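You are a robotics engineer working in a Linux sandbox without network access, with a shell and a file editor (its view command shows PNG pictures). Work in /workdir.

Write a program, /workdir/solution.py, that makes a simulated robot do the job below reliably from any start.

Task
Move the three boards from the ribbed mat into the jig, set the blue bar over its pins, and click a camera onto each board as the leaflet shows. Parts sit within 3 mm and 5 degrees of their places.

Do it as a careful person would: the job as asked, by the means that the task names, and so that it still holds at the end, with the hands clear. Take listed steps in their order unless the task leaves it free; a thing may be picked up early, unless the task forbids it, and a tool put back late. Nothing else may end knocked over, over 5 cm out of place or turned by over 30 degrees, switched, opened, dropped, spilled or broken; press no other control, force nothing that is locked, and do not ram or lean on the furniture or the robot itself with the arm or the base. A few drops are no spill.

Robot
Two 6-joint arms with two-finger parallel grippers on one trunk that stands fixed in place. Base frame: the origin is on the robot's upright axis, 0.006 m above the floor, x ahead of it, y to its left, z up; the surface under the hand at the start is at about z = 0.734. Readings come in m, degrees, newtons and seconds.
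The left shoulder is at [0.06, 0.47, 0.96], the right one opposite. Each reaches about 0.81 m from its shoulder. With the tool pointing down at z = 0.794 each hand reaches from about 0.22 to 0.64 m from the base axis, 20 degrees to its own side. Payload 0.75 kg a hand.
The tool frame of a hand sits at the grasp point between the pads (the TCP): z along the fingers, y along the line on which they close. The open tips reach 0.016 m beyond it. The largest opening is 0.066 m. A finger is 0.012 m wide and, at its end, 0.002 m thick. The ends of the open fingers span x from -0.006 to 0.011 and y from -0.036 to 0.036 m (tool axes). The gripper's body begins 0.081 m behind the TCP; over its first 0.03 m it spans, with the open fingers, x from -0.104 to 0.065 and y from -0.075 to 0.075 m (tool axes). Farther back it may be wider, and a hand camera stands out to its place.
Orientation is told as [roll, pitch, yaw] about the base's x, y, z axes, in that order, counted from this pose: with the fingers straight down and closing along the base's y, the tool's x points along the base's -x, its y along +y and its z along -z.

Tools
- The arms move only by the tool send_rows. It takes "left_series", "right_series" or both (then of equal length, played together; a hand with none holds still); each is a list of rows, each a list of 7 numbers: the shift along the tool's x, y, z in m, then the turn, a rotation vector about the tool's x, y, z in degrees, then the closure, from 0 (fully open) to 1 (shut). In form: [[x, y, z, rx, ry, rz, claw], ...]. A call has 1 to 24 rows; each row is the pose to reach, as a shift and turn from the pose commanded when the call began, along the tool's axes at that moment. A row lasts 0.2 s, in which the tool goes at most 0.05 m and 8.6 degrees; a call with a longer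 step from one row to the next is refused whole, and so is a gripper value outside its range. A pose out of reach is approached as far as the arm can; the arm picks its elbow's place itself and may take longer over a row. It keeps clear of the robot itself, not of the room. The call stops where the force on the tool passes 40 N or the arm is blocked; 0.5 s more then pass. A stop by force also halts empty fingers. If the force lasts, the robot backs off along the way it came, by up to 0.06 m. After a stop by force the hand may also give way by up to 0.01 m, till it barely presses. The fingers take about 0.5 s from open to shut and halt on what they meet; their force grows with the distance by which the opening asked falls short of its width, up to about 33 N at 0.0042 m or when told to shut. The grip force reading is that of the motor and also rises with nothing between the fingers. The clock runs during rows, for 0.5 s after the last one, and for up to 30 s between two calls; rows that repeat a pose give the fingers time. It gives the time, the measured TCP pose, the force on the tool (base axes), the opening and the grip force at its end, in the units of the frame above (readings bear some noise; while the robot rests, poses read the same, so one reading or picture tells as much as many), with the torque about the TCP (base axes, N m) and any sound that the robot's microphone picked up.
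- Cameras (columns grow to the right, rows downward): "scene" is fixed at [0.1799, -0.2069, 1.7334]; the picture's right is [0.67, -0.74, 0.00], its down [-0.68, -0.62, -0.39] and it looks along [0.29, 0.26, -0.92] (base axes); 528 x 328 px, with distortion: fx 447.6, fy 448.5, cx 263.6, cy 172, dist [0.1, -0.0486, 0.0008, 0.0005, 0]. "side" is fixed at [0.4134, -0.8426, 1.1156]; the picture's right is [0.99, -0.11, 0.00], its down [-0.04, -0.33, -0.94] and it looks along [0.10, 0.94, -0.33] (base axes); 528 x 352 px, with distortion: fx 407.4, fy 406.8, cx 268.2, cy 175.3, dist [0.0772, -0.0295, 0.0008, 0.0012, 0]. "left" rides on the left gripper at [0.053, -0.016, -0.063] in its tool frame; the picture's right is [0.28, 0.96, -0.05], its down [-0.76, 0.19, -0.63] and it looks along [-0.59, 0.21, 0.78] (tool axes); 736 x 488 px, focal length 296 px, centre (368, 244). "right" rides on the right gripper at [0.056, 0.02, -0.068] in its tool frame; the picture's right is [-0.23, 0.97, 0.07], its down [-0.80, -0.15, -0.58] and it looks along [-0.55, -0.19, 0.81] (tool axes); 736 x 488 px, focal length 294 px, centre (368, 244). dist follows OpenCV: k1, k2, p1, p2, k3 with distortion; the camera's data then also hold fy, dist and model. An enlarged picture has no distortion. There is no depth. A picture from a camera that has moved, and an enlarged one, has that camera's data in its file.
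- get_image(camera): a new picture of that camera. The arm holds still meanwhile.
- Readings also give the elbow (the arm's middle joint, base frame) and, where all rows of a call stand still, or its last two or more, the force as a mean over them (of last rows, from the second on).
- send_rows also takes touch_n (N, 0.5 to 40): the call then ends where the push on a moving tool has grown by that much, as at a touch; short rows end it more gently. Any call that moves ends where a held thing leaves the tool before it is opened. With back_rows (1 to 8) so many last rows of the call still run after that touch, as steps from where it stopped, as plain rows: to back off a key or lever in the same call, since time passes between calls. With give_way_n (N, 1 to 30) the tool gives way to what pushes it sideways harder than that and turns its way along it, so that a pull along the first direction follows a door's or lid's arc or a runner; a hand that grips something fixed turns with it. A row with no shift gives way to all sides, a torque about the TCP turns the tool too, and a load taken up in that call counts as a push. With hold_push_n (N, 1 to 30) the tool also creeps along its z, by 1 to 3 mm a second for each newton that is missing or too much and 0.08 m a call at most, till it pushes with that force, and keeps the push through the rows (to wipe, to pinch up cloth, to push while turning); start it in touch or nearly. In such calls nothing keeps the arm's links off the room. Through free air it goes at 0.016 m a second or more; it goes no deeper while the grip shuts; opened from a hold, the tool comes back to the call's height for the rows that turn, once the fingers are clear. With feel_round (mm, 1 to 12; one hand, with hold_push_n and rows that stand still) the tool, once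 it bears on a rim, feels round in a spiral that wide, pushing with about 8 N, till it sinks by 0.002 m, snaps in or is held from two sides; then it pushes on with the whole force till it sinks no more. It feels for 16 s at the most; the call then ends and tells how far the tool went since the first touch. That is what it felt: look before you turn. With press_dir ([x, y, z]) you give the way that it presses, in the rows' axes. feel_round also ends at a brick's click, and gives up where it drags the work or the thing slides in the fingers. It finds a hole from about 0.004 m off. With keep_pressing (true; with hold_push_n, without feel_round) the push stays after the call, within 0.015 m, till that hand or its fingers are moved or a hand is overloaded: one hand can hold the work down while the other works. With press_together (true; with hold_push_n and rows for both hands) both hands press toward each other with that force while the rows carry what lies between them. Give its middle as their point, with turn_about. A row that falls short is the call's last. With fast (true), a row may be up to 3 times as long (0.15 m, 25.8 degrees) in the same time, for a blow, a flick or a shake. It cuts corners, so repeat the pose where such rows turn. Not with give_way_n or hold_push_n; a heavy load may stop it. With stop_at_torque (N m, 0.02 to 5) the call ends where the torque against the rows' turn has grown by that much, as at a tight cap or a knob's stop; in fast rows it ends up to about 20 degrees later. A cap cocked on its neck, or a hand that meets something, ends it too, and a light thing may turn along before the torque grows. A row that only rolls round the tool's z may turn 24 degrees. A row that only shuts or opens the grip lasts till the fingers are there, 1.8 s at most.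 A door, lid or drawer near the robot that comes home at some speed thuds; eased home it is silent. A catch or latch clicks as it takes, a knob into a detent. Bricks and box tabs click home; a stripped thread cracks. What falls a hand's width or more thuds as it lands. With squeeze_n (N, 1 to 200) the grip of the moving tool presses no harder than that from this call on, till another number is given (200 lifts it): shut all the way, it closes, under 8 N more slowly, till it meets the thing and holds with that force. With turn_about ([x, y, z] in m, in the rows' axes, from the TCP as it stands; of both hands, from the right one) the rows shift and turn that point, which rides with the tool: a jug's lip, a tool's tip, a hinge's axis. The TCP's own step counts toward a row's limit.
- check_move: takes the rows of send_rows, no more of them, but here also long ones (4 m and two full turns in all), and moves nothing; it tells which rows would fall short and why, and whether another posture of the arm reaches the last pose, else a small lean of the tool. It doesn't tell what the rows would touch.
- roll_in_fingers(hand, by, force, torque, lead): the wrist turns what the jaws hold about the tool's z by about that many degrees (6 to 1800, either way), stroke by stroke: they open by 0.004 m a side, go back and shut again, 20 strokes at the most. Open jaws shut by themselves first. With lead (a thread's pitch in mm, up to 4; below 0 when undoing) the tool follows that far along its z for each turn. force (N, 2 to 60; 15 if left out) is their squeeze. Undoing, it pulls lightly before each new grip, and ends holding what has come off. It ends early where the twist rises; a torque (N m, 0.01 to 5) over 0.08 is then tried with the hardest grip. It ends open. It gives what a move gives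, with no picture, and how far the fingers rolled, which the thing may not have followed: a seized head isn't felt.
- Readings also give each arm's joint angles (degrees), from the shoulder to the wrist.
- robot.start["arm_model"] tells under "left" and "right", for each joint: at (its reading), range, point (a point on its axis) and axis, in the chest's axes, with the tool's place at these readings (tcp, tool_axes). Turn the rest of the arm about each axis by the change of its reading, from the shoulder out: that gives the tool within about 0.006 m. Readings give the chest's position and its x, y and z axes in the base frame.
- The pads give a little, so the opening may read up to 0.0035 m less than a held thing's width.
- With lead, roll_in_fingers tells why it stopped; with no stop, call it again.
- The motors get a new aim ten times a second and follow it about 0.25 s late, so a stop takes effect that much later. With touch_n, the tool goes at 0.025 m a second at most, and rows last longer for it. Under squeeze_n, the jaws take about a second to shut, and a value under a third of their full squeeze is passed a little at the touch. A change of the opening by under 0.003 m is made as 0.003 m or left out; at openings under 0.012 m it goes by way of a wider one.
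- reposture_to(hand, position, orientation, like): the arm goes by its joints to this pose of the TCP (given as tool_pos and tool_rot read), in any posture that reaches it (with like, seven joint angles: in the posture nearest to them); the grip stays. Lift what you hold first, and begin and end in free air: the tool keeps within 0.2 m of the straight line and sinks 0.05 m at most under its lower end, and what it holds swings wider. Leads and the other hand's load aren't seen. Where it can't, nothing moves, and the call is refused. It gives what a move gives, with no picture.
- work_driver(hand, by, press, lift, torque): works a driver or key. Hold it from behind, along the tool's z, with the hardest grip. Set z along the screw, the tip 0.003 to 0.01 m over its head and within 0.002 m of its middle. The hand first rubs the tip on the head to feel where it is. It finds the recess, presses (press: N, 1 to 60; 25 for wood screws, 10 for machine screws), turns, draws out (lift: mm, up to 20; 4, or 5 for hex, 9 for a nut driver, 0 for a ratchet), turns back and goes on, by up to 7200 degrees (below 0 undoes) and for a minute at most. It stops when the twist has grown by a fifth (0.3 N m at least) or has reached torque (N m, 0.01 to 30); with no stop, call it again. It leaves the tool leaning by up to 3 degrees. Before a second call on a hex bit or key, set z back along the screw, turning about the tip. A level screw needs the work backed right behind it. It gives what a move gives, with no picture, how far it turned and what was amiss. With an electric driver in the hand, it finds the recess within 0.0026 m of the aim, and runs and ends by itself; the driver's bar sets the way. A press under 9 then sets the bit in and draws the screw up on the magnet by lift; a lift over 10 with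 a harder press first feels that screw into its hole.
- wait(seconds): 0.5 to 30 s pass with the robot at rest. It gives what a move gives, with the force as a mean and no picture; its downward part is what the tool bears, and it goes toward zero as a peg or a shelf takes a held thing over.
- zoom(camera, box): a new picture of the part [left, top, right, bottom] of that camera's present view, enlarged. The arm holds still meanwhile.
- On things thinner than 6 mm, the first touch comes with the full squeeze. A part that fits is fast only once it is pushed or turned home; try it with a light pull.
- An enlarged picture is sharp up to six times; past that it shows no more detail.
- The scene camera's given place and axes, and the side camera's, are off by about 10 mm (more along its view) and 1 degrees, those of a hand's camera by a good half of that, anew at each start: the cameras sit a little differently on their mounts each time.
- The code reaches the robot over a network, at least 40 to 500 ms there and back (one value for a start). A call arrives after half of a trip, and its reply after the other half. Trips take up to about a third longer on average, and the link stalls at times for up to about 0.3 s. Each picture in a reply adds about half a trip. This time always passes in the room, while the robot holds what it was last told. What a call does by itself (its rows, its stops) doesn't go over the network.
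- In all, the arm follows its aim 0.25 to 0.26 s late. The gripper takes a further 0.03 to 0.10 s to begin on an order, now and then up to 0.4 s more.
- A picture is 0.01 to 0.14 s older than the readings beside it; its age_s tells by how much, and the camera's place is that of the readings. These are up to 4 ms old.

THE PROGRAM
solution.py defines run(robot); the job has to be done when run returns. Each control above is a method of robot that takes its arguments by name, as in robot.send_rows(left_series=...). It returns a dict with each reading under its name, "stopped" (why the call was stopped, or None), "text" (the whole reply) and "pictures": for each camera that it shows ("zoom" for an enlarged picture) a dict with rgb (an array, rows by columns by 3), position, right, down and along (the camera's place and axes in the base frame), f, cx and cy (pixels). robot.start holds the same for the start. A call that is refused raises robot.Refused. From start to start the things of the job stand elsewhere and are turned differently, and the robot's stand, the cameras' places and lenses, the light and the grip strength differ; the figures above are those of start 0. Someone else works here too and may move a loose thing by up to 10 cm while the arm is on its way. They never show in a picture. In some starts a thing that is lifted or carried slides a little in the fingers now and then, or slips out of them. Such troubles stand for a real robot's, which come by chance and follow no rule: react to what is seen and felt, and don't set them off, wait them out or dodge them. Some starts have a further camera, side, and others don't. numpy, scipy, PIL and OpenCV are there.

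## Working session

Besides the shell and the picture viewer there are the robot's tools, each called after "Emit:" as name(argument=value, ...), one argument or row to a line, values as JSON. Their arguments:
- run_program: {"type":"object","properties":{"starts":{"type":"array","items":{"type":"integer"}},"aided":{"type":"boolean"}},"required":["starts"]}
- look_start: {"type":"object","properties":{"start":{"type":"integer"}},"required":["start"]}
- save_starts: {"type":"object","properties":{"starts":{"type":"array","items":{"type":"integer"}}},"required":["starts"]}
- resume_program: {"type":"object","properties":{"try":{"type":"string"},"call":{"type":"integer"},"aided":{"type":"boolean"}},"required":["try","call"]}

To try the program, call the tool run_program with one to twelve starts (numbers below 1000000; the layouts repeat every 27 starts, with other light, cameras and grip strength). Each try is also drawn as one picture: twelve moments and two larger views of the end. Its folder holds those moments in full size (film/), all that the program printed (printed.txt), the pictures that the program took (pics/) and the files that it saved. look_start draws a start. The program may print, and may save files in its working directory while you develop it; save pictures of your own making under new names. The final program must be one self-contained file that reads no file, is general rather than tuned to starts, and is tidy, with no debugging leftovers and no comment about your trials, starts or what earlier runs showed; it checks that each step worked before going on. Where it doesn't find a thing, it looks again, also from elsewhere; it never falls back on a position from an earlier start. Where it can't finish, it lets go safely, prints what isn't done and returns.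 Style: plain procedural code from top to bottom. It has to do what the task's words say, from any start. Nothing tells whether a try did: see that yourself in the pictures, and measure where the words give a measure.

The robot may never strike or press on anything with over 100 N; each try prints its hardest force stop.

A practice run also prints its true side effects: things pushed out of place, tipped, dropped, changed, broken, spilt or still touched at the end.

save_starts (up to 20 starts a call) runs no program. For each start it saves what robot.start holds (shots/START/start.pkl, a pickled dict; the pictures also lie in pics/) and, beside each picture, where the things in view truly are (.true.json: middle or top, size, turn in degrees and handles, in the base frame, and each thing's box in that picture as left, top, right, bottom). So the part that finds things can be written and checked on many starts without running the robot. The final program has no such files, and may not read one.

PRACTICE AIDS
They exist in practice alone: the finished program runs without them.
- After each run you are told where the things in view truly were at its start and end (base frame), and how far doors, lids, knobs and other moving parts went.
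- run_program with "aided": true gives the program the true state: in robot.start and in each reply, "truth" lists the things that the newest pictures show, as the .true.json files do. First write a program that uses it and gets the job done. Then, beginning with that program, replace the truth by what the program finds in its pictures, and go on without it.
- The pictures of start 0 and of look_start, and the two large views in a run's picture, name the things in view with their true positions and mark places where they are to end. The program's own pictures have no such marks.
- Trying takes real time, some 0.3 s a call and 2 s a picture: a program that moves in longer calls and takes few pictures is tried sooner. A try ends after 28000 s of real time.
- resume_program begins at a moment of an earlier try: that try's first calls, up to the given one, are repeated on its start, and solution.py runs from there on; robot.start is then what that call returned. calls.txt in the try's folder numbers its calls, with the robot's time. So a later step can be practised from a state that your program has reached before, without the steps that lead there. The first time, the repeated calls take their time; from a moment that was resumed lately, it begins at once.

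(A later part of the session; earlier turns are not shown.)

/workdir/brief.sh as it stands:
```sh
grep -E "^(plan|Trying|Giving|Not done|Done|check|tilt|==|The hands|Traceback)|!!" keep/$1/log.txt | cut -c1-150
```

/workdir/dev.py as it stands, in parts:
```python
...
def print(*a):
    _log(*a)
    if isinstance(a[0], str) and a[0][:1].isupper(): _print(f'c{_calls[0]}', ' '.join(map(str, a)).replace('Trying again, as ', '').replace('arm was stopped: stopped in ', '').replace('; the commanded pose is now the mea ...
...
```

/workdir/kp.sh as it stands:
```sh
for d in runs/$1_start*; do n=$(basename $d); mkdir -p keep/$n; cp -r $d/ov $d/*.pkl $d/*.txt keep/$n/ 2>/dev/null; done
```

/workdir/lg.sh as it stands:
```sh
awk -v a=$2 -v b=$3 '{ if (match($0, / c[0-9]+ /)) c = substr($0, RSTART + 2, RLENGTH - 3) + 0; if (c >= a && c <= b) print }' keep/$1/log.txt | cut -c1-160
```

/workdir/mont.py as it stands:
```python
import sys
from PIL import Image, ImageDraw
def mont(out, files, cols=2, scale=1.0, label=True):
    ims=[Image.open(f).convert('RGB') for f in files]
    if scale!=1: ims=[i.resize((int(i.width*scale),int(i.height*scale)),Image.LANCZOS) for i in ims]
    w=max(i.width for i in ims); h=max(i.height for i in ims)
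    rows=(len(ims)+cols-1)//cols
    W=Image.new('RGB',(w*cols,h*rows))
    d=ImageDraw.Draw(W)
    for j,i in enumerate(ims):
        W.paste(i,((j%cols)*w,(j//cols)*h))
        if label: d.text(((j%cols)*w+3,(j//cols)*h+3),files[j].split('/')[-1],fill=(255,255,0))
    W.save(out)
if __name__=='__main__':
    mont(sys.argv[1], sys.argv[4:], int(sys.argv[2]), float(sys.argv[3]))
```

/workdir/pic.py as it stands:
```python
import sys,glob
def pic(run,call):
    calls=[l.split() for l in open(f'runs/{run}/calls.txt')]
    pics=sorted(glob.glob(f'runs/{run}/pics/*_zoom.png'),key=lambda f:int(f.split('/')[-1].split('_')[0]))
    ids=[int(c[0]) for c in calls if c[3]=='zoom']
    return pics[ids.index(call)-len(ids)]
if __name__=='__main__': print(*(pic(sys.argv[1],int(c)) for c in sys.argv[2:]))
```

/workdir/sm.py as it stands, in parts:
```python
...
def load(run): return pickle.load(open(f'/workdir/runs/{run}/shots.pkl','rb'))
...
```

Emit:
run_program(
  starts=[1012,1013,1014,1015,1022,1023,1025,1030,1041,1050,1068,1077],
)

```text
start 1012: the program ran to its end; ended at 1493 s after 729 calls; force stops 0; side effects: none; picture: runs/124_start1012/film.png
truly, at the start (base frame, m): terminal board middle [0.431, 0.408, 0.754], turned 102.0 degrees; terminal board middle [0.494, 0.324, 0.754], turned 93.0 degrees; terminal board middle [0.504, 0.249, 0.754], turned -85.0 degrees; hold-down bar middle [0.329, -0.07, 0.743], turned -32.0 degrees; scanner camera module middle [0.44, -0.258, 0.752], turned -63.0 degrees; scanner camera module middle [0.435, -0.302, 0.752], turned 96.0 degrees; scanner camera module middle [0.491, -0.265, 0.752], turned -99.0 degrees; scanner camera module middle [0.482, -0.311, 0.752], turned -110.0 degrees; second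 receipt printer middle [0.398, 0.321, 0.759], turned to -12.9 degrees (shut 0.0, open 40.0); first receipt printer middle [0.337, 0.388, 0.759], turned to -12.9 degrees (shut 0.0, open 40.0); ribbed foam mat middle [0.505, 0.347, 0.742], turned -72.0 degrees; third receipt printer middle [0.598, 0.257, 0.767], turned to 0.0 degrees (shut 0.0, open 40.0); module rest middle [0.46, -0.284, 0.742], turned -99.0 degrees; carton of card readers middle [0.805, 0.307, 0.817], turned -67.0 degrees
truly, at the end (base frame, m): terminal board middle [0.555, -0.095, 0.758], turned -89.0 degrees; terminal board middle [0.552, -0.002, 0.758], turned -88.0 degrees; terminal board middle [0.549, 0.09, 0.758], turned -88.0 degrees; hold-down bar middle [0.504, -0.003, 0.768], turned -88.0 degrees; scanner camera module middle [0.44, -0.258, 0.752], turned -63.0 degrees; scanner camera module middle [0.594, -0.101, 0.762], turned -89.0 degrees; scanner camera module middle [0.592, -0.009, 0.762], turned -87.0 degrees; scanner camera module middle [0.589, 0.084, 0.762], turned -88.0 degrees; ribbed foam mat middle [0.506, 0.347, 0.742], turned -72.0 degrees; module rest middle [0.46, -0.284, 0.742], turned -99.0 degrees
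truly, parts that move: second receipt printer turns from 0 (shut) to 40 (open) degrees: -12.9 at the start, -85 to 0.1 on the way, -0 at the end; first receipt printer turns from 0 (shut) to 40 (open) degrees: -12.9 at the start, -85 to 0.3 on the way, -0 at the end; third receipt printer turns from 0 (shut) to 40 (open) degrees: 0 at the start, -85 to 0 on the way, -0 at the end
c391 the camera is not seen on its seat
c485 the camera is not seen on its seat
c536 the camera is not seen on its seat
c619 the camera is not seen on its seat
c729 Done.
real 1649 cpu 194

start 1013: the program ran to its end; ended at 902 s after 447 calls; force stops 0; side effects: none; picture: runs/124_start1013/film.png
truly, at the start (base frame, m): terminal board middle [0.518, 0.286, 0.756], turned 64.0 degrees; terminal board middle [0.489, 0.171, 0.756], turned 72.0 degrees; terminal board middle [0.432, 0.088, 0.756], turned 80.0 degrees; hold-down bar middle [0.352, -0.24, 0.745], turned 71.0 degrees; scanner camera module middle [0.478, -0.401, 0.754], turned -95.0 degrees; scanner camera module middle [0.482, -0.45, 0.754], turned -87.0 degrees; scanner camera module middle [0.525, -0.4, 0.754], turned -72.0 degrees; scanner camera module middle [0.536, -0.443, 0.754], turned -83.0 degrees; third receipt printer middle [0.337, 0.105, 0.761], turned to -12.8 degrees (shut 0.0, open 40.0); second receipt printer middle [0.398, 0.201, 0.761], turned to -12.9 degrees (shut 0.0, open 40.0); ribbed foam mat middle [0.513, 0.169, 0.744], turned -111.0 degrees; first receipt printer middle [0.433, 0.329, 0.761], turned to -12.9 degrees (shut 0.0, open 40.0); module rest middle [0.505, -0.422, 0.744], turned -84.0 degrees
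truly, at the end (base frame, m): terminal board middle [0.543, -0.081, 0.76], turned -95.0 degrees; terminal board middle [0.535, -0.173, 0.76], turned -95.0 degrees; terminal board middle [0.527, -0.264, 0.76], turned -96.0 degrees; hold-down bar middle [0.487, -0.167, 0.77], turned 85.0 degrees; scanner camera module middle [0.582, -0.092, 0.764], turned -96.0 degrees; scanner camera module middle [0.482, -0.45, 0.754], turned -87.0 degrees; scanner camera module middle [0.574, -0.184, 0.764], turned -95.0 degrees; scanner camera module middle [0.566, -0.275, 0.764], turned -96.0 degrees; module rest middle [0.505, -0.422, 0.744], turned -84.0 degrees; third receipt printer middle [0.621, -0.271, 0.773], turned to -0.0 degrees (shut 0.0, open 40.0)
truly, parts that move: third receipt printer turns from 0 (shut) to 40 (open) degrees: -12.8 at the start, -85 to 4 on the way, -0 at the end; second receipt printer turns from 0 (shut) to 40 (open) degrees: -12.9 at the start, -85 to 0.7 on the way, -0 at the end; first receipt printer turns from 0 (shut) to 40 (open) degrees: -12.9 at the start, -85 to 6 on the way, -0 at the end
c447 Done.
real 1066 cpu 115

start 1014: the program ran to its end; ended at 1262 s after 614 calls; force stops 0; side effects: none; picture: runs/124_start1014/film.png
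truly, at the start (base frame, m): terminal board middle [0.469, 0.46, 0.768], turned 101.0 degrees; terminal board middle [0.478, 0.382, 0.768], turned 101.0 degrees; terminal board middle [0.511, 0.27, 0.768], turned 93.0 degrees; hold-down bar middle [0.341, -0.012, 0.757], turned -106.0 degrees; scanner camera module middle [0.455, -0.2, 0.766], turned 97.0 degrees; scanner camera module middle [0.455, -0.253, 0.766], turned -81.0 degrees; scanner camera module middle [0.51, -0.203, 0.766], turned 83.0 degrees; scanner camera module middle [0.505, -0.252, 0.766], turned -98.0 degrees; third receipt printer middle [0.415, 0.267, 0.773], turned to -12.9 degrees (shut 0.0, open 40.0); second receipt printer middle [0.383, 0.365, 0.773], turned to -12.9 degrees (shut 0.0, open 40.0); module rest middle [0.479, -0.226, 0.756], turned -95.0 degrees; first receipt printer middle [0.374, 0.443, 0.773], turned to -12.9 degrees (shut 0.0, open 40.0); ribbed foam mat middle [0.518, 0.379, 0.755], turned -83.0 degrees
truly, at the end (base frame, m): terminal board middle [0.567, 0.094, 0.772], turned -89.0 degrees; terminal board middle [0.568, 0.003, 0.772], turned -89.0 degrees; terminal board middle [0.57, -0.09, 0.772], turned -90.0 degrees; hold-down bar middle [0.521, 0.001, 0.782], turned -89.0 degrees; scanner camera module middle [0.61, -0.097, 0.776], turned -89.0 degrees; scanner camera module middle [0.608, -0.004, 0.776], turned -88.0 degrees; scanner camera module middle [0.51, -0.203, 0.766], turned 83.0 degrees; scanner camera module middle [0.607, 0.088, 0.776], turned -88.0 degrees; ribbed foam mat middle [0.519, 0.379, 0.755], turned -82.0 degrees; module rest middle [0.479, -0.226, 0.756], turned -95.0 degrees
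truly, parts that move: third receipt printer turns from 0 (shut) to 40 (open) degrees: -12.9 at the start, -85 to 7 on the way, -0 at the end; second receipt printer turns from 0 (shut) to 40 (open) degrees: -12.9 at the start, -85 to -0 on the way, -0 at the end; first receipt printer turns from 0 (shut) to 40 (open) degrees: -12.9 at the start, -85 to 0 on the way, -0 at the end
c119 the board is not seen on its seat
c184 the left row 20 (left hand): the held thing left the tool
c412 the camera is not seen on its seat
c503 the camera is not seen on its seat
c614 Done.
real 1471 cpu 209

start 1015: the program ran to its end; ended at 1483 s after 728 calls; force stops 0; side effects: none; picture: runs/124_start1015/film.png
truly, at the start (base frame, m): terminal board middle [0.532, 0.316, 0.757], turned 94.0 degrees; terminal board middle [0.53, 0.2, 0.757], turned -86.0 degrees; terminal board middle [0.521, 0.104, 0.757], turned 79.0 degrees; hold-down bar middle [0.305, -0.229, 0.746], turned -84.0 degrees; scanner camera module middle [0.453, -0.345, 0.755], turned -74.0 degrees; scanner camera module middle [0.46, -0.391, 0.755], turned -71.0 degrees; scanner camera module middle [0.503, -0.33, 0.755], turned -90.0 degrees; scanner camera module middle [0.515, -0.379, 0.755], turned 101.0 degrees; third receipt printer middle [0.427, 0.123, 0.762], turned to -12.9 degrees (shut 0.0, open 40.0); first receipt printer middle [0.436, 0.311, 0.762], turned to -12.9 degrees (shut 0.0, open 40.0); ribbed foam mat middle [0.557, 0.217, 0.745], turned -88.0 degrees; second receipt printer middle [0.624, 0.205, 0.769], turned to 0.0 degrees (shut 0.0, open 40.0); module rest middle [0.484, -0.36, 0.745], turned -76.0 degrees
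truly, at the end (base frame, m): terminal board middle [0.513, -0.104, 0.761], turned -101.0 degrees; terminal board middle [0.53, -0.013, 0.761], turned -101.0 degrees; terminal board middle [0.496, -0.194, 0.761], turned -100.0 degrees; hold-down bar middle [0.466, -0.095, 0.771], turned -101.0 degrees; scanner camera module middle [0.453, -0.345, 0.755], turned -74.0 degrees; scanner camera module middle [0.568, -0.028, 0.765], turned -98.0 degrees; scanner camera module middle [0.551, -0.119, 0.765], turned -102.0 degrees; scanner camera module middle [0.534, -0.208, 0.765], turned -103.0 degrees; module rest middle [0.484, -0.36, 0.745], turned -76.0 degrees; carton of sim holders middle [0.696, -0.494, 0.875], turned -131.0 degrees; carton of aerial films middle [0.697, -0.491, 0.82], turned -126.0 degrees; carton of coin cells middle [0.699, -0.487, 0.765], turned -121.0 degrees
truly, parts that move: third receipt printer turns from 0 (shut) to 40 (open) degrees: -12.9 at the start, -85 to 8 on the way, -0 at the end; first receipt printer turns from 0 (shut) to 40 (open) degrees: -12.9 at the start, -85 to 8.4 on the way, -0 at the end; second receipt printer turns from 0 (shut) to 40 (open) degrees: 0 at the start, -85 to 0.2 on the way, -0 at the end
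c201 the board was not seen where it was expected
c401 the camera is not seen on its seat
c468 the camera is not seen on its seat
c642 the camera is not seen on its seat
c728 Done.
real 1635 cpu 170

start 1022: the program ran to its end; ended at 1059 s after 513 calls; force stops 0; side effects: none; picture: runs/124_start1022/film.png
truly, at the start (base frame, m): terminal board middle [0.619, 0.233, 0.751], turned -133.0 degrees; terminal board middle [0.542, 0.173, 0.751], turned 33.0 degrees; terminal board middle [0.484, 0.077, 0.751], turned 42.0 degrees; hold-down bar middle [0.36, -0.241, 0.74], turned 93.0 degrees; scanner camera module middle [0.448, -0.419, 0.749], turned -114.0 degrees; scanner camera module middle [0.413, -0.453, 0.749], turned -145.0 degrees; scanner camera module middle [0.489, -0.447, 0.749], turned 30.0 degrees; scanner camera module middle [0.459, -0.485, 0.749], turned -142.0 degrees; third receipt printer middle [0.422, 0.15, 0.756], turned to -12.7 degrees (shut 0.0, open 40.0); second receipt printer middle [0.491, 0.254, 0.756], turned to -12.9 degrees (shut 0.0, open 40.0); ribbed foam mat middle [0.577, 0.146, 0.738], turned -135.0 degrees; module rest middle [0.455, -0.453, 0.739], turned -128.0 degrees; first receipt printer middle [0.687, 0.168, 0.763], turned to -0.0 degrees (shut 0.0, open 40.0)
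truly, at the end (base frame, m): terminal board middle [0.498, -0.304, 0.755], turned -102.0 degrees; terminal board middle [0.516, -0.215, 0.755], turned -102.0 degrees; terminal board middle [0.535, -0.125, 0.755], turned -102.0 degrees; hold-down bar middle [0.469, -0.205, 0.765], turned 78.0 degrees; scanner camera module middle [0.554, -0.23, 0.759], turned -102.0 degrees; scanner camera module middle [0.535, -0.32, 0.759], turned -102.0 degrees; scanner camera module middle [0.489, -0.447, 0.749], turned 30.0 degrees; scanner camera module middle [0.573, -0.14, 0.759], turned -102.0 degrees; module rest middle [0.455, -0.453, 0.739], turned -128.0 degrees; first receipt printer middle [0.589, -0.327, 0.767], turned to -0.0 degrees (shut 0.0, open 40.0); carton of sim holders middle [0.714, -0.618, 0.869], turned -88.0 degrees; carton of aerial films middle [0.713, -0.614, 0.814], turned -83.0 degrees
truly, parts that move: third receipt printer turns from 0 (shut) to 40 (open) degrees: -12.7 at the start, -85 to 2 on the way, -0 at the end; second receipt printer turns from 0 (shut) to 40 (open) degrees: -12.9 at the start, -85 to 1.6 on the way, -0 at the end; first receipt printer turns from 0 (shut) to 40 (open) degrees: -0 at the start, -85 to 3.2 on the way, -0 at the end
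c74 the right row 16 (right hand): the held thing left the tool
c306 the jig was not seen where it was expected
c363 the right row 8 (right hand): the held thing left the tool
c513 Done.
real 1186 cpu 148

start 1023: the program ran to its end; ended at 2158 s after 925 calls; force stops 0; side effects: none; picture: runs/124_start1023/film.png
truly, at the start (base frame, m): terminal board middle [0.527, 0.359, 0.752], turned 95.0 degrees; terminal board middle [0.563, 0.25, 0.752], turned 99.0 degrees; terminal board middle [0.544, 0.154, 0.752], turned -71.0 degrees; hold-down bar middle [0.38, -0.06, 0.741], turned -93.0 degrees; scanner camera module middle [0.461, -0.276, 0.75], turned -137.0 degrees; scanner camera module middle [0.422, -0.308, 0.75], turned -141.0 degrees; scanner camera module middle [0.495, -0.311, 0.75], turned 38.0 degrees; scanner camera module middle [0.456, -0.347, 0.75], turned -153.0 degrees; module rest middle [0.459, -0.31, 0.74], turned -138.0 degrees; second receipt printer middle [0.468, 0.236, 0.757], turned to -12.9 degrees (shut 0.0, open 40.0); first receipt printer middle [0.431, 0.351, 0.757], turned to -12.9 degrees (shut 0.0, open 40.0); third receipt printer middle [0.633, 0.184, 0.764], turned to 0.0 degrees (shut 0.0, open 40.0); ribbed foam mat middle [0.584, 0.256, 0.739], turned -86.0 degrees
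truly, at the end (base frame, m): terminal board middle [0.568, -0.08, 0.756], turned -85.0 degrees; terminal board middle [0.576, -0.172, 0.756], turned -86.0 degrees; terminal board middle [0.561, 0.012, 0.756], turned -85.0 degrees; hold-down bar middle [0.52, -0.084, 0.766], turned -85.0 degrees; scanner camera module middle [0.601, 0.008, 0.76], turned -87.0 degrees; scanner camera module middle [0.608, -0.084, 0.76], turned -85.0 degrees; scanner camera module middle [0.495, -0.311, 0.75], turned 38.0 degrees; scanner camera module middle [0.616, -0.176, 0.76], turned -85.0 degrees; module rest middle [0.459, -0.31, 0.74], turned -138.0 degrees
truly, parts that move: second receipt printer turns from 0 (shut) to 40 (open) degrees: -12.9 at the start, -85 to 1 on the way, -0 at the end; first receipt printer turns from 0 (shut) to 40 (open) degrees: -12.9 at the start, -85 to 0.4 on the way, -0 at the end; third receipt printer turns from 0 (shut) to 40 (open) degrees: 0 at the start, -85 to 0 on the way, -0 at the end
c68 the board is not seen on its seat
c95 the hand did not get to its goal
c143 the board is not seen on its seat
c362 the bar was not seen where it was expected
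c488 the camera is not seen on its seat
c583 the camera is not seen on its seat
c925 Done.
real 2146 cpu 251

start 1025: the program ran to its end; ended at 1090 s after 530 calls; force stops 0; side effects: none; picture: runs/124_start1025/film.png
truly, at the start (base frame, m): terminal board middle [0.376, 0.375, 0.76], turned 92.0 degrees; terminal board middle [0.395, 0.284, 0.76], turned 99.0 degrees; terminal board middle [0.418, 0.162, 0.76], turned 111.0 degrees; hold-down bar middle [0.406, -0.052, 0.749], turned -87.0 degrees; scanner camera module middle [0.479, -0.276, 0.758], turned -85.0 degrees; scanner camera module middle [0.497, -0.324, 0.758], turned -74.0 degrees; scanner camera module middle [0.531, -0.26, 0.758], turned -81.0 degrees; scanner camera module middle [0.546, -0.307, 0.758], turned -72.0 degrees; third receipt printer middle [0.328, 0.129, 0.765], turned to -12.8 degrees (shut 0.0, open 40.0); second receipt printer middle [0.3, 0.27, 0.765], turned to -12.9 degrees (shut 0.0, open 40.0); first receipt printer middle [0.28, 0.373, 0.765], turned to -12.8 degrees (shut 0.0, open 40.0); ribbed foam mat middle [0.421, 0.278, 0.747], turned -81.0 degrees; module rest middle [0.514, -0.291, 0.748], turned -71.0 degrees
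truly, at the end (base frame, m): terminal board middle [0.557, -0.098, 0.764], turned -86.0 degrees; terminal board middle [0.544, 0.086, 0.764], turned -87.0 degrees; terminal board middle [0.551, -0.005, 0.764], turned -86.0 degrees; hold-down bar middle [0.502, -0.009, 0.774], turned -86.0 degrees; scanner camera module middle [0.584, 0.081, 0.768], turned -87.0 degrees; scanner camera module middle [0.497, -0.324, 0.758], turned -74.0 degrees; scanner camera module middle [0.591, -0.01, 0.768], turned -85.0 degrees; scanner camera module middle [0.597, -0.103, 0.768], turned -86.0 degrees; ribbed foam mat middle [0.423, 0.279, 0.747], turned -81.0 degrees; module rest middle [0.514, -0.291, 0.748], turned -71.0 degrees
truly, parts that move: third receipt printer turns from 0 (shut) to 40 (open) degrees: -12.8 at the start, -85 to 0.8 on the way, -0 at the end; second receipt printer turns from 0 (shut) to 40 (open) degrees: -12.9 at the start, -85 to -0 on the way, -0 at the end; first receipt printer turns from 0 (shut) to 40 (open) degrees: -12.8 at the start, -85 to 1.1 on the way, -0 at the end
c426 the camera is not seen on its seat
c530 Done.
real 1358 cpu 180

start 1030: the program ran to its end; ended at 1761 s after 780 calls; force stops 0; side effects: none; picture: runs/124_start1030/film.png
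truly, at the start (base frame, m): terminal board middle [0.461, 0.45, 0.763], turned 119.0 degrees; terminal board middle [0.493, 0.359, 0.763], turned 114.0 degrees; terminal board middle [0.524, 0.255, 0.763], turned -44.0 degrees; hold-down bar middle [0.333, 0.098, 0.752], turned -89.0 degrees; scanner camera module middle [0.544, -0.205, 0.761], turned 42.0 degrees; scanner camera module middle [0.53, -0.25, 0.761], turned -111.0 degrees; scanner camera module middle [0.596, -0.218, 0.761], turned -117.0 degrees; scanner camera module middle [0.578, -0.261, 0.761], turned 63.0 degrees; module rest middle [0.563, -0.233, 0.751], turned -108.0 degrees; second receipt printer middle [0.405, 0.322, 0.768], turned to -12.9 degrees (shut 0.0, open 40.0); first receipt printer middle [0.376, 0.405, 0.768], turned to -12.9 degrees (shut 0.0, open 40.0); third receipt printer middle [0.589, 0.323, 0.775], turned to 0.0 degrees (shut 0.0, open 40.0); ribbed foam mat middle [0.525, 0.366, 0.75], turned -78.0 degrees
truly, at the end (base frame, m): terminal board middle [0.546, 0.015, 0.767], turned -84.0 degrees; terminal board middle [0.222, -0.146, 0.749], turned -27.0 degrees; terminal board middle [0.555, -0.076, 0.767], turned -84.0 degrees; hold-down bar middle [0.384, -0.073, 0.752], turned -87.0 degrees; scanner camera module middle [0.544, -0.205, 0.761], turned 42.0 degrees; scanner camera module middle [0.53, -0.25, 0.761], turned -111.0 degrees; scanner camera module middle [0.596, -0.218, 0.761], turned -117.0 degrees; scanner camera module middle [0.578, -0.261, 0.761], turned 63.0 degrees; ribbed foam mat middle [0.525, 0.366, 0.75], turned -78.0 degrees; module rest middle [0.563, -0.233, 0.751], turned -108.0 degrees
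truly, parts that move: second receipt printer turns from 0 (shut) to 40 (open) degrees: -12.9 at the start, -85 to 4.4 on the way, -0 at the end; first receipt printer turns from 0 (shut) to 40 (open) degrees: -12.9 at the start, -85 to 1.1 on the way, -0 at the end; third receipt printer turns from 0 (shut) to 40 (open) degrees: 0 at the start, -85 to 10.1 on the way, -0 at the end
c163 the board was not seen where it was expected
c176 the hand did not get to its goal
c260 the hand did not get to its goal
c364 the jig was not seen where it was expected
c376 the jig was not seen where it was expected
c381 the jig was not seen where it was expected
c413 the jig was not seen where it was expected
c471 the jig was not seen where it was expected
c480 the jig was not seen where it was expected
c511 the jig was not seen where it was expected
c520 the jig was not seen where it was expected
c525 the jig was not seen where it was expected
c555 the jig was not seen where it was expected
c564 the jig was not seen where it was expected
c569 the jig was not seen where it was expected
c600 the jig was not seen where it was expected
c609 the jig was not seen where it was expected
c614 the jig was not seen where it was expected
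c623 the jig was not seen where it was expected
c653 the jig was not seen where it was expected
c658 the jig was not seen where it was expected
c663 the jig was not seen where it was expected
c668 the jig was not seen where it was expected
c673 the jig was not seen where it was expected
c709 the jig was not seen where it was expected
c714 the jig was not seen where it was expected
c719 the jig was not seen where it was expected
c724 the jig was not seen where it was expected
c729 the jig was not seen where it was expected
c763 the jig was not seen where it was expected
c768 the jig was not seen where it was expected
c768 Giving up, as no bar could be put in its place
c778 A bar was put aside.
c780 Not done: the bar, camera 1, camera 2, camera 3
real 2043 cpu 356

start 1041: the program ran to its end; ended at 1361 s after 636 calls; force stops 0; side effects: none; picture: runs/124_start1041/film.png
truly, at the start (base frame, m): terminal board middle [0.469, 0.46, 0.768], turned 101.0 degrees; terminal board middle [0.478, 0.382, 0.768], turned 101.0 degrees; terminal board middle [0.51, 0.27, 0.768], turned 93.0 degrees; hold-down bar middle [0.341, -0.012, 0.757], turned -106.0 degrees; scanner camera module middle [0.455, -0.2, 0.766], turned 97.0 degrees; scanner camera module middle [0.455, -0.252, 0.766], turned -81.0 degrees; scanner camera module middle [0.51, -0.203, 0.766], turned 83.0 degrees; scanner camera module middle [0.505, -0.252, 0.766], turned -98.0 degrees; third receipt printer middle [0.415, 0.267, 0.773], turned to -12.9 degrees (shut 0.0, open 40.0); module rest middle [0.479, -0.226, 0.756], turned -95.0 degrees; second receipt printer middle [0.383, 0.365, 0.773], turned to -12.9 degrees (shut 0.0, open 40.0); first receipt printer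 middle [0.374, 0.443, 0.773], turned to -12.9 degrees (shut 0.0, open 40.0); ribbed foam mat middle [0.518, 0.38, 0.755], turned -83.0 degrees
truly, at the end (base frame, m): terminal board middle [0.568, 0.003, 0.772], turned -89.0 degrees; terminal board middle [0.568, 0.094, 0.772], turned -89.0 degrees; terminal board middle [0.57, -0.09, 0.772], turned -89.0 degrees; hold-down bar middle [0.52, 0.001, 0.782], turned -89.0 degrees; scanner camera module middle [0.61, -0.097, 0.776], turned -89.0 degrees; scanner camera module middle [0.608, -0.004, 0.776], turned -91.0 degrees; scanner camera module middle [0.51, -0.203, 0.766], turned 83.0 degrees; scanner camera module middle [0.607, 0.087, 0.776], turned -89.0 degrees; ribbed foam mat middle [0.519, 0.379, 0.755], turned -82.0 degrees; module rest middle [0.479, -0.226, 0.756], turned -95.0 degrees
truly, parts that move: third receipt printer turns from 0 (shut) to 40 (open) degrees: -12.9 at the start, -85 to 0.3 on the way, -0 at the end; second receipt printer turns from 0 (shut) to 40 (open) degrees: -12.9 at the start, -85 to 0.2 on the way, -0 at the end; first receipt printer turns from 0 (shut) to 40 (open) degrees: -12.9 at the start, -85 to -0 on the way, -0 at the end
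c366 the camera is not seen on its seat
c412 the camera is not seen on its seat
c462 the camera is not seen on its seat
c510 the camera is not seen on its seat
c636 Done.
real 1569 cpu 212

start 1050: the program ran to its end; ended at 1286 s after 606 calls; force stops 0; side effects: none; picture: runs/124_start1050/film.png
truly, at the start (base frame, m): terminal board middle [0.527, 0.359, 0.752], turned 95.0 degrees; terminal board middle [0.563, 0.25, 0.752], turned 99.0 degrees; terminal board middle [0.544, 0.154, 0.752], turned -71.0 degrees; hold-down bar middle [0.38, -0.06, 0.741], turned -93.0 degrees; scanner camera module middle [0.461, -0.276, 0.75], turned -137.0 degrees; scanner camera module middle [0.422, -0.308, 0.75], turned -141.0 degrees; scanner camera module middle [0.495, -0.311, 0.75], turned 38.0 degrees; scanner camera module middle [0.456, -0.347, 0.75], turned -153.0 degrees; module rest middle [0.459, -0.31, 0.74], turned -138.0 degrees; second receipt printer middle [0.468, 0.236, 0.757], turned to -12.9 degrees (shut 0.0, open 40.0); first receipt printer middle [0.431, 0.351, 0.757], turned to -12.9 degrees (shut 0.0, open 40.0)
truly, at the end (base frame, m): terminal board middle [0.568, -0.08, 0.756], turned -86.0 degrees; terminal board middle [0.575, -0.172, 0.756], turned -86.0 degrees; terminal board middle [0.561, 0.012, 0.756], turned -85.0 degrees; hold-down bar middle [0.521, -0.084, 0.766], turned -85.0 degrees; scanner camera module middle [0.608, -0.085, 0.76], turned -86.0 degrees; scanner camera module middle [0.616, -0.176, 0.76], turned -86.0 degrees; scanner camera module middle [0.495, -0.311, 0.75], turned 38.0 degrees; scanner camera module middle [0.602, 0.008, 0.76], turned -84.0 degrees; module rest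 middle [0.459, -0.31, 0.74], turned -138.0 degrees
truly, parts that move: second receipt printer turns from 0 (shut) to 40 (open) degrees: -12.9 at the start, -85 to 0.9 on the way, -0 at the end; first receipt printer turns from 0 (shut) to 40 (open) degrees: -12.9 at the start, -85 to 0.5 on the way, -0 at the end; third receipt printer turns from 0 (shut) to 40 (open) degrees: 0 at the start, -85 to 0 on the way, -0 at the end
c367 the camera is not seen on its seat
c418 the camera is not seen on its seat
c606 Done.
real 1496 cpu 185

start 1068: the program ran to its end; ended at 1721 s after 784 calls; force stops 0; side effects: none; picture: runs/124_start1068/film.png
truly, at the start (base frame, m): terminal board middle [0.469, 0.46, 0.768], turned 101.0 degrees; terminal board middle [0.478, 0.382, 0.768], turned 101.0 degrees; terminal board middle [0.51, 0.27, 0.768], turned 93.0 degrees; hold-down bar middle [0.341, -0.012, 0.757], turned -106.0 degrees; scanner camera module middle [0.455, -0.2, 0.766], turned 97.0 degrees; scanner camera module middle [0.455, -0.252, 0.766], turned -81.0 degrees; scanner camera module middle [0.51, -0.203, 0.766], turned 83.0 degrees; scanner camera module middle [0.505, -0.252, 0.766], turned -98.0 degrees; module rest middle [0.479, -0.226, 0.756], turned -95.0 degrees; third receipt printer middle [0.415, 0.267, 0.773], turned to -12.9 degrees (shut 0.0, open 40.0); second receipt printer middle [0.383, 0.365, 0.773], turned to -12.9 degrees (shut 0.0, open 40.0); first receipt printer middle [0.374, 0.443, 0.773], turned to -12.9 degrees (shut 0.0, open 40.0)
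truly, at the end (base frame, m): terminal board middle [0.567, 0.095, 0.772], turned -89.0 degrees; terminal board middle [0.568, 0.003, 0.772], turned -89.0 degrees; terminal board middle [0.57, -0.09, 0.772], turned -89.0 degrees; hold-down bar middle [0.521, 0.001, 0.782], turned -89.0 degrees; scanner camera module middle [0.61, -0.097, 0.776], turned -90.0 degrees; scanner camera module middle [0.608, -0.004, 0.776], turned -88.0 degrees; scanner camera module middle [0.51, -0.203, 0.766], turned 83.0 degrees; scanner camera module middle [0.607, 0.088, 0.776], turned -90.0 degrees; ribbed foam mat middle [0.519, 0.379, 0.755], turned -82.0 degrees; module rest middle [0.479, -0.226, 0.756], turned -95.0 degrees
truly, parts that move: third receipt printer turns from 0 (shut) to 40 (open) degrees: -12.9 at the start, -85 to 0.1 on the way, -0 at the end; second receipt printer turns from 0 (shut) to 40 (open) degrees: -12.9 at the start, -85 to 0.1 on the way, 0 at the end; first receipt printer turns from 0 (shut) to 40 (open) degrees: -12.9 at the start, -85 to -0 on the way, -0 at the end
c373 the camera is not seen on its seat
c433 the camera is not seen on its seat
c500 the camera is not seen on its seat
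c556 the camera is not seen on its seat
c603 the hand did not get to its goal
c628 the camera is not seen on its seat
c670 the camera is not seen on its seat
c784 Done.
real 1914 cpu 242

start 1077: the program ran to its end; ended at 1655 s after 702 calls; force stops 0; side effects: none; picture: runs/124_start1077/film.png
truly, at the start (base frame, m): terminal board middle [0.527, 0.359, 0.752], turned 95.0 degrees; terminal board middle [0.563, 0.25, 0.752], turned 99.0 degrees; terminal board middle [0.544, 0.154, 0.752], turned -71.0 degrees; hold-down bar middle [0.38, -0.06, 0.741], turned -93.0 degrees; scanner camera module middle [0.461, -0.276, 0.75], turned -137.0 degrees; scanner camera module middle [0.422, -0.308, 0.75], turned -141.0 degrees; scanner camera module middle [0.495, -0.311, 0.75], turned 38.0 degrees; scanner camera module middle [0.456, -0.347, 0.75], turned -153.0 degrees; second receipt printer middle [0.468, 0.236, 0.757], turned to -12.9 degrees (shut 0.0, open 40.0); first receipt printer middle [0.431, 0.351, 0.757], turned to -12.9 degrees (shut 0.0, open 40.0); module rest middle [0.459, -0.31, 0.74], turned -138.0 degrees; third receipt printer middle [0.633, 0.184, 0.764], turned to 0.0 degrees (shut 0.0, open 40.0); ribbed foam mat middle [0.584, 0.256, 0.739], turned -86.0 degrees
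truly, at the end (base frame, m): terminal board middle [0.561, 0.012, 0.756], turned -85.0 degrees; terminal board middle [0.569, -0.08, 0.756], turned -86.0 degrees; terminal board middle [0.576, -0.172, 0.756], turned -86.0 degrees; hold-down bar middle [0.52, -0.084, 0.766], turned -85.0 degrees; scanner camera module middle [0.601, 0.008, 0.76], turned -83.0 degrees; scanner camera module middle [0.609, -0.084, 0.76], turned -85.0 degrees; scanner camera module middle [0.495, -0.311, 0.75], turned 38.0 degrees; scanner camera module middle [0.616, -0.176, 0.76], turned -86.0 degrees; module rest middle [0.459, -0.31, 0.74], turned -138.0 degrees
truly, parts that move: second receipt printer turns from 0 (shut) to 40 (open) degrees: -12.9 at the start, -85 to 1.2 on the way, -0 at the end; first receipt printer turns from 0 (shut) to 40 (open) degrees: -12.9 at the start, -85 to 0 on the way, -0 at the end; third receipt printer turns from 0 (shut) to 40 (open) degrees: 0 at the start, -85 to 0.9 on the way, -0 at the end
c197 the left row 12 (left hand): the held thing left the tool
c240 the board was not seen where it was expected
c445 the camera is not seen on its seat
c506 the camera is not seen on its seat
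c702 Done.
real 1726 cpu 205
```

```bash
cd /workdir && sh kp.sh 124; cp job.py job_124.py
sh brief.sh 124_start1030 | tr -s ' ' | head -60
```

```text
== state 34 board cpu 11
plan board [515. 230.3 762.2] cost 1.1 left lean 15 flip 
plan board [476.7 332.4 752.3] cost 4.2 left lean 10 flip 
plan board [454.3 423.4 757.1] cost 1.6 left lean 15 flip 
== state 47 set_in cpu 11
tilt [0. 0. 0.] gripforce 29.5 corner [ 0.4 0.5 -4. ]
check board [-0.7 -0.1 0.2] [-0.1 -0.1 -0.1]
== state 80 board cpu 17
plan board [476.7 332.4 752.3] cost 11.9 left lean 35 flip 
plan board [454.3 423.4 757.1] cost 8.8 left lean 35 flip 
== state 95 set_in cpu 18
tilt [0. 0. 0.] gripforce 30.5 corner [ 3.8 0.5 -4.8]
check board [-0.2 -0.5 0.1] [-0.1 -0. -0.2]
== state 130 board cpu 27
plan board [476.7 332.4 752.3] cost 26.9 left lean -15 normal ('spot', [290.0, -120.0, 751.0], 100)
plan board [ 291.4 -117.7 758.2] cost 4.9 right lean 25 flip 
Trying again, as the board was not seen where it was expected
plan board [ 206.7 -150.3 748.3] cost 22609.1 right lean -35 normal ('spot', [390.0, -300.0, 751.0], -60)
Trying again, as the hand did not get to its goal
plan board [ 210.8 -148.4 749.4] cost 8734.8 right lean -35 normal ('spot', [390.0, -300.0, 751.0], -70)
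Trying again, as the hand did not get to its goal
plan board [557.9 116. 785.5] cost 19.4 left lean 40 flip ('spot', [290.0, -165.0, 751.0], -90)
plan board [ 289.6 -167. 767.6] cost 4.1 right lean 25 flip 
== state 359 set_in cpu 126
Trying again, as the jig was not seen where it was expected
plan board [ 567.6 -150. 904.6] cost 8.9 right lean 24 flip 
== state 366 set_in cpu 133
Trying again, as the jig was not seen where it was expected
plan board [531.5 -73.6 883.3] cost 13.9 right lean 25 flip 
== state 378 set_in cpu 150
Trying again, as the jig was not seen where it was expected
plan board [470.9 -72.9 906.9] cost 13.9 right lean 25 flip ('spot', [400.0, -300.0, 751.0], -70)
plan board [ 397.8 -298.7 746.4] cost 1.6 right lean 15 flip 
== state 408 set_in cpu 165
Trying again, as the jig was not seen where it was expected
plan board [480.4 -74. 910.4] cost 7.0 right lean 16 flip 
== state 415 set_in cpu 170
tilt [0. 0. 0.] gripforce 30.3 corner [ 0.3 0.5 -4.2]
check board [-0.8 -0.9 0.1] [-0. -0.1 -0.1]
== state 446 bar cpu 183
plan bar [337.6 56.9 778.2] cost 0.5 left lean -10 normal 
== state 463 set_in cpu 184
Trying again, as the jig was not seen where it was expected
plan bar [498.1 15.7 861.6] cost 6.3 left lean -11 normal 
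== state 473 set_in cpu 194
Trying again, as the jig was not seen where it was expected
plan bar [495.2 19. 859.5] cost 8.7 left lean -11 normal ('spot', [380.0, -60.0, 762.0], 90)
plan bar [382.8 -57.9 764.9] cost 0.6 left lean -10 normal 
== state 507 set_in cpu 203
Trying again, as the jig was not seen where it was expected
plan bar [456.4 18.7 887.8] cost 6.4 left lean -9 normal 
== state 513 set_in cpu 209
Trying again, as the jig was not seen where it was expected
plan bar [496.9 17.6 863.5] cost 12.4 left lean -9 normal 
== state 522 set_in cpu 217
Trying again, as the jig was not seen where it was expected
plan bar [455.1 57.1 888.6] cost 12.7 left lean -9 normal ('spot', [380.0, 60.0, 762.0], 100)
plan bar [381.4 60.3 763.9] cost 0.6 left lean -10 normal 
== state 551 set_in cpu 227
Trying again, as the jig was not seen where it was expected
```

View /workdir/runs/124_start1030/film.png

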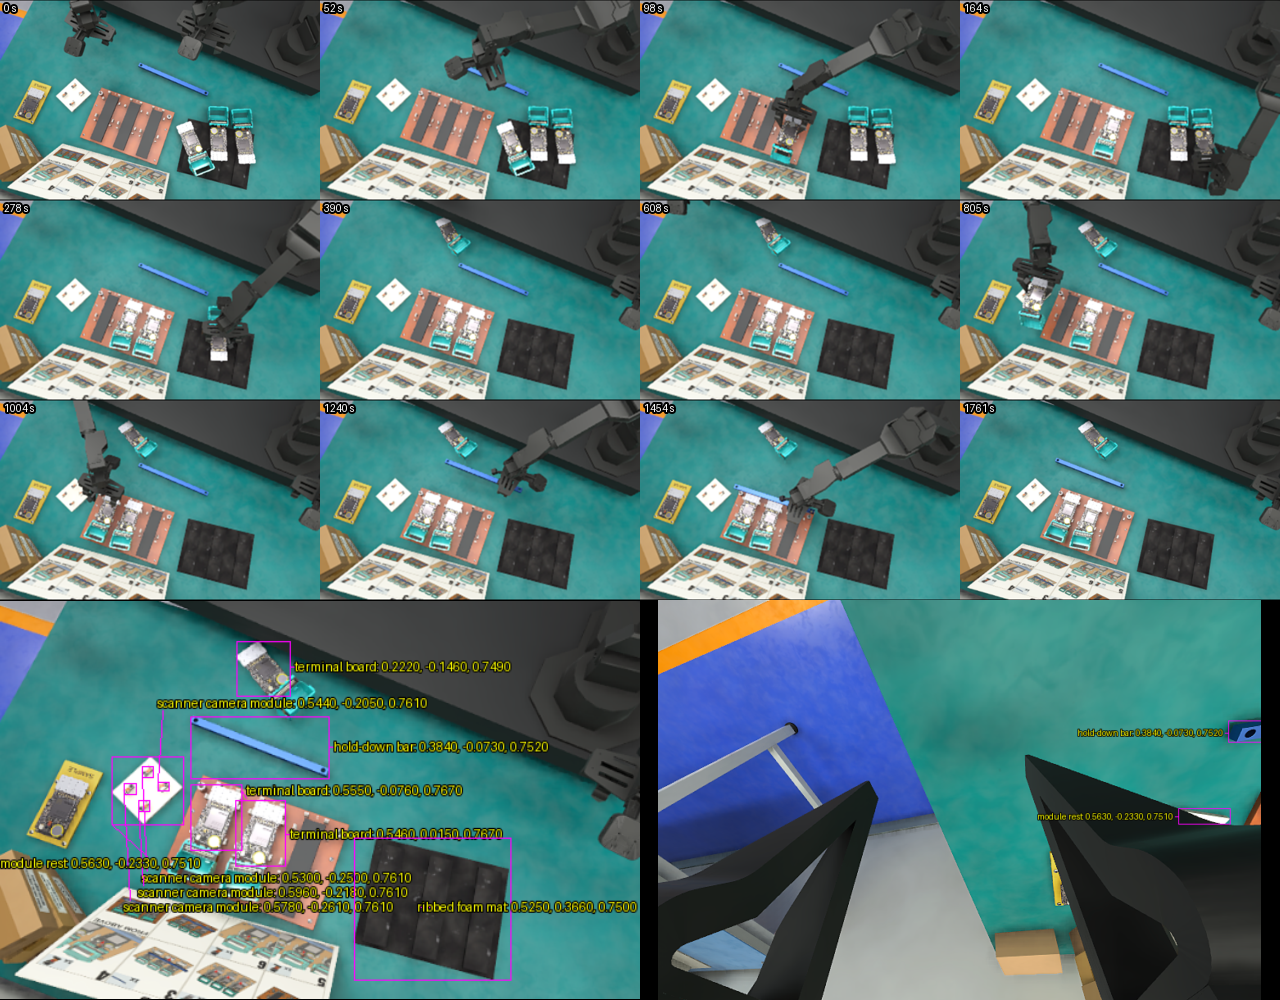

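```bash
cd /workdir && sh lg.sh 124_start1030 155 330 | tr -s ' ' | sed 's/\[ /[/g; s/ \]/]/g' | cut -c1-120 | head -70; python - <<'EOF'
import pickle,numpy as np
np.set_printoptions(suppress=True, precision=0)
c=pickle.load(open('keep/124_start1030/state130.pkl','rb'))
for t in c['things']: print(t['kind'],t['place'][:3,3],'seat' in t)
print(c['bench'])
EOF
```

```text
 #57 c161 board approach r32 q0.82 d[6.4 -6.7 -7.3] [-1.3 -1. -9.7]
 #58 c163 board approach r8 q0.06 d[-3.7 8.2 -0.5] [-0.2 0.4 0.]
Trying again, as the board was not seen where it was expected
 #59 c169 board discover r7.5 q0.87 d[-0.1 -0. 0.] [0.6 -0.9 0.2]
plan board [206.7 -150.3 748.3] cost 22609.1 right lean -35 normal ('spot', [390.0, -300.0, 751.0], -60)
 #60 c171 board approach r32 q0.73 d[-7.5 -5.7 -5.9] [-0.8 -0.1 -0.3]
 #61 c173 board approach r8 q0.83 d[-1.2 -0.6 0.3] [-0.3 0. 0.]
 #62 c175 board approach r4 q0.84 d[0.5 -0.2 0.1] [0. -0.2 -0.]
 nudge c176 [-6.4 -11.1 -53.8] miss [4.6 8.5 43.3] spare [59.1] F[-2.3, -2.6, 0.5] w65.9
Trying again, as the hand did not get to its goal
 #63 c184 board discover r7.5 q0.11 d[-0.9 -0.7 0.3] [0.1 0.4 0.8]
 #64 c187 board discover r7.5 q0.22 d[2.5 -7.5 4.4] [0.3 -0.1 180.]
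 #65 c192 board discover r7.5 q0.17 d[-1.7 1.5 0.3] [-0. -0.2 0.2]
 #66 c193 board discover r7.5 q0.16 d[-2.1 -0.3 -0.] [-0.5 -0.8 0.4]
 #67 c194 board discover r7.5 q0.06 d[0.4 -1.1 0.3] [-0.3 -0.1 -1.1]
 #68 c209 board discover r7.5 q0.83 d[12. -7. -14.7] [3.2 -2.8 2.4]
 #69 c210 board discover r7.5 q0.40 d[0.3 -0.2 -0.8] [-0.5 0.1 -0.1]
 #70 c211 board discover r7.5 q0.25 d[-5.6 3. -1.] [-1.8 -0. 179.9]
 #71 c214 board discover r7.5 q0.80 d[34.3 -11.8 -26.6] [1.6 -2.7 1.5]
 #72 c217 board discover r7.5 q0.87 d[-0.3 0.5 0.6] [0.7 -0.3 0.6]
 #73 c218 board discover r7.5 q0.88 d[34.6 -4.5 -33.7] [1.1 -6.9 0.9]
 #74 c219 board discover r7.5 q0.06 d[-3.1 -2. -0.5] [-0.4 0. -179.9]
 #75 c223 board discover r7.5 q0.04 d[1.4 1.7 -0.2] [-0. -0.5 -2.7]
 #76 c231 board discover r7.5 q0.82 d[2. 0.2 -1.8] [0.3 -0. 1.]
 #77 c232 board discover r7.5 q0.83 d[3.9 0.1 -4.1] [0.4 0.4 1.2]
 #78 c236 board discover r7.5 q0.36 d[-0.6 1.6 1.4] [5.4 -0.5 0.4]
 #79 c237 board discover r7.5 q0.36 d[-0.5 1.1 -1.1] [1.1 -0.7 0.]
 #80 c241 board discover r7.5 q0.91 d[0. 0.2 -0.1] [1.1 -0.5 0.6]
 #81 c242 board discover r7.5 q0.89 d[0.6 0.1 -1.3] [1.1 -0.8 0.6]
 #82 c243 board discover r7.5 q0.01 d[2.4 -1.8 0.] [0.6 0.2 1.8]
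 #83 c250 board discover r7.5 q0.12 d[1.5 -0.6 0.8] [-0.6 0.9 -0.7]
 #84 c253 board discover r7.5 q0.88 d[-0. -0.1 -1.3] [0.7 -1.6 0.1]
plan board [210.8 -148.4 749.4] cost 8734.8 right lean -35 normal ('spot', [390.0, -300.0, 751.0], -70)
 #85 c255 board approach r32 q0.76 d[-11.5 -3.6 -7.3] [-0.5 -0.3 -0.4]
 #86 c257 board approach r8 q0.83 d[-1.6 -0.9 0.5] [-0.2 -0. -0.1]
 #87 c259 board approach r4 q0.83 d[-0.5 0.3 -0.2] [-0.1 0.1 0.]
 nudge c260 [-7.2 -11.5 -48.5] miss [4.7 7.5 37.9] spare [57.1] F[-1.1, -3.1, 0.8] w65.9
Trying again, as the hand did not get to its goal
 #88 c270 board discover r7.5 q0.23 d[2.5 -5.5 3.1] [-1.1 -4.8 179.8]
 #89 c275 board discover r7.5 q0.18 d[1. -5.5 0.1] [0.1 0.7 178.8]
 #90 c276 board discover r7.5 q0.27 d[-0.2 -6.7 -11.5] [2.2 -1.3 -178.9]
 #91 c277 board discover r7.5 q0.07 d[-0.3 -1. 0.3] [-0.4 0.7 -0.9]
 #92 c284 board discover r7.5 q0.10 d[-3.7 6.1 -0.3] [-1.3 -0.5 179.6]
 #93 c285 board discover r7.5 q0.04 d[-2.5 -2.2 -0.4] [0.3 0.4 2.4]
 #94 c288 board discover r7.5 q0.32 d[-0. -0.4 -0.4] [0.3 2.6 -1.7]
 #95 c295 board discover r7.5 q0.81 d[12.8 -7.4 -15.4] [3.1 -3. 2.5]
 #96 c296 board discover r7.5 q0.40 d[0.3 0.1 -0.8] [-0.3 0.1 0.1]
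 #97 c297 board discover r7.5 q0.25 d[-5.5 4.1 0.2] [-0.4 0.6 179.5]
 #98 c298 board discover r7.5 q0.17 d[-7.2 2. 0.4] [-1.2 -3.4 4.9]
 #99 c299 board discover r7.5 q0.16 d[-4.9 2.9 -0.1] [-0.3 -1.8 0.9]
 #100 c302 board discover r7.5 q0.82 d[33. -11.6 -25.9] [1.6 -2.5 1.2]
 #101 c303 board discover r7.5 q0.29 d[-0.8 0.5 0.3] [0.8 0.4 1.1]
 #102 c304 board discover r7.5 q0.29 d[0. 1.4 -0.6] [-0.7 0.6 0.4]
 #103 c305 board discover r7.5 q0.23 d[-0.2 4.2 -0.8] [0.4 0. -1.4]
 #104 c308 board discover r7.5 q0.88 d[-0.1 0.4 0.2] [0.7 -0.2 0.7]
 #105 c309 board discover r7.5 q0.87 d[34.1 -3.9 -33.6] [1.9 -6.8 1.1]
 #106 c310 board discover r7.5 q0.81 d[19.5 27.7 -26.] [-2.6 -5.6 -2.6]
plan board [557.9 116. 785.5] cost 19.4 left lean 40 flip ('spot', [290.0, -165.0, 751.0], -90)
 #107 c314 board approach r32 q0.82 d[-34.5 -10. -23.6] [-6. 5.7 6.6]
 #108 c316 board approach r8 q0.94 d[3.9 6.1 1.4] [-1.6 0.3 0.8]
 #109 c318 board approach r4 q0.96 d[2.1 2.5 1.4] [-0.1 -0.1 0.3]
 nudge c319 [0.3 0.3 -5.] miss [-0.7 1.1 -1.3] spare [45.3] F[-1.0, 1.5, 2.5] w65.9
 #110 c320 board approach r2 q0.96 d[0.6 0.8 0.2] [-0. -0. 0.1]
 nudge c322 [0.9 -1. -8.7] miss [2.2 -1.3 4.4] spare [43.7] F[-1.0, 1.9, 4.2] w65.9
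 nudge c323 [-2.2 1.3 -4.4] miss [2.1 -1.2 4.2] spare [43.6] F[-1.4, 1.1, 4.7] w65.9
 nudge c324 [-2.1 1.2 -4.2] miss [2.1 -1.2 4.2] spare [43.6] F[-0.2, -0.3, 4.2] w65.9
 nudge c325 [-2.1 1.2 -4.2] miss [1.9 -1.6 3.7] spare [43.5] F[-0.6, 1.4, 6.9] w65.9
 nudge c326 [-1.9 1.6 -3.7] miss [2.1 -1.1 3.6] spare [43.3] F[0.2, 1.9, 6.3] w65.9
 nudge c327 [-2.1 1.1 -3.6] miss [2. -0.7 3.2] spare [43.] F[-0.2, 1.6, 6.1] w65.6
 nudge c328 [-2. 0.7 -3.2] miss [2. -0.7 3.2] spare [43.] F[0.2, 1.5, 5.9] w65.6
board [532. 104. 770.] True
board [477. 332. 752.] False
jig [571.  18. 746.] False
bar [338.  57. 778.] False
module rest [ 565. -217.  749.] False
board [542.  14. 764.] True
745.1843765047939
```

```bash
cd /workdir && python - <<'EOF'
from pic import pic
from mont import mont
calls=[int(l.split()[0]) for l in open('runs/124_start1030/calls.txt') if l.split()[3]=='zoom']
ids=[c for c in calls if 160<=c<=215]
print(ids)
mont('v/a.png',[pic('124_start1030',c) for c in ids][:20],5,.4)
EOF
```

```text
[161, 163, 168, 169, 171, 173, 175, 181, 183, 184, 186, 187, 189, 191, 192, 193, 194, 196, 198, 200, 202, 205, 208, 209, 210, 211, 213, 214]
```

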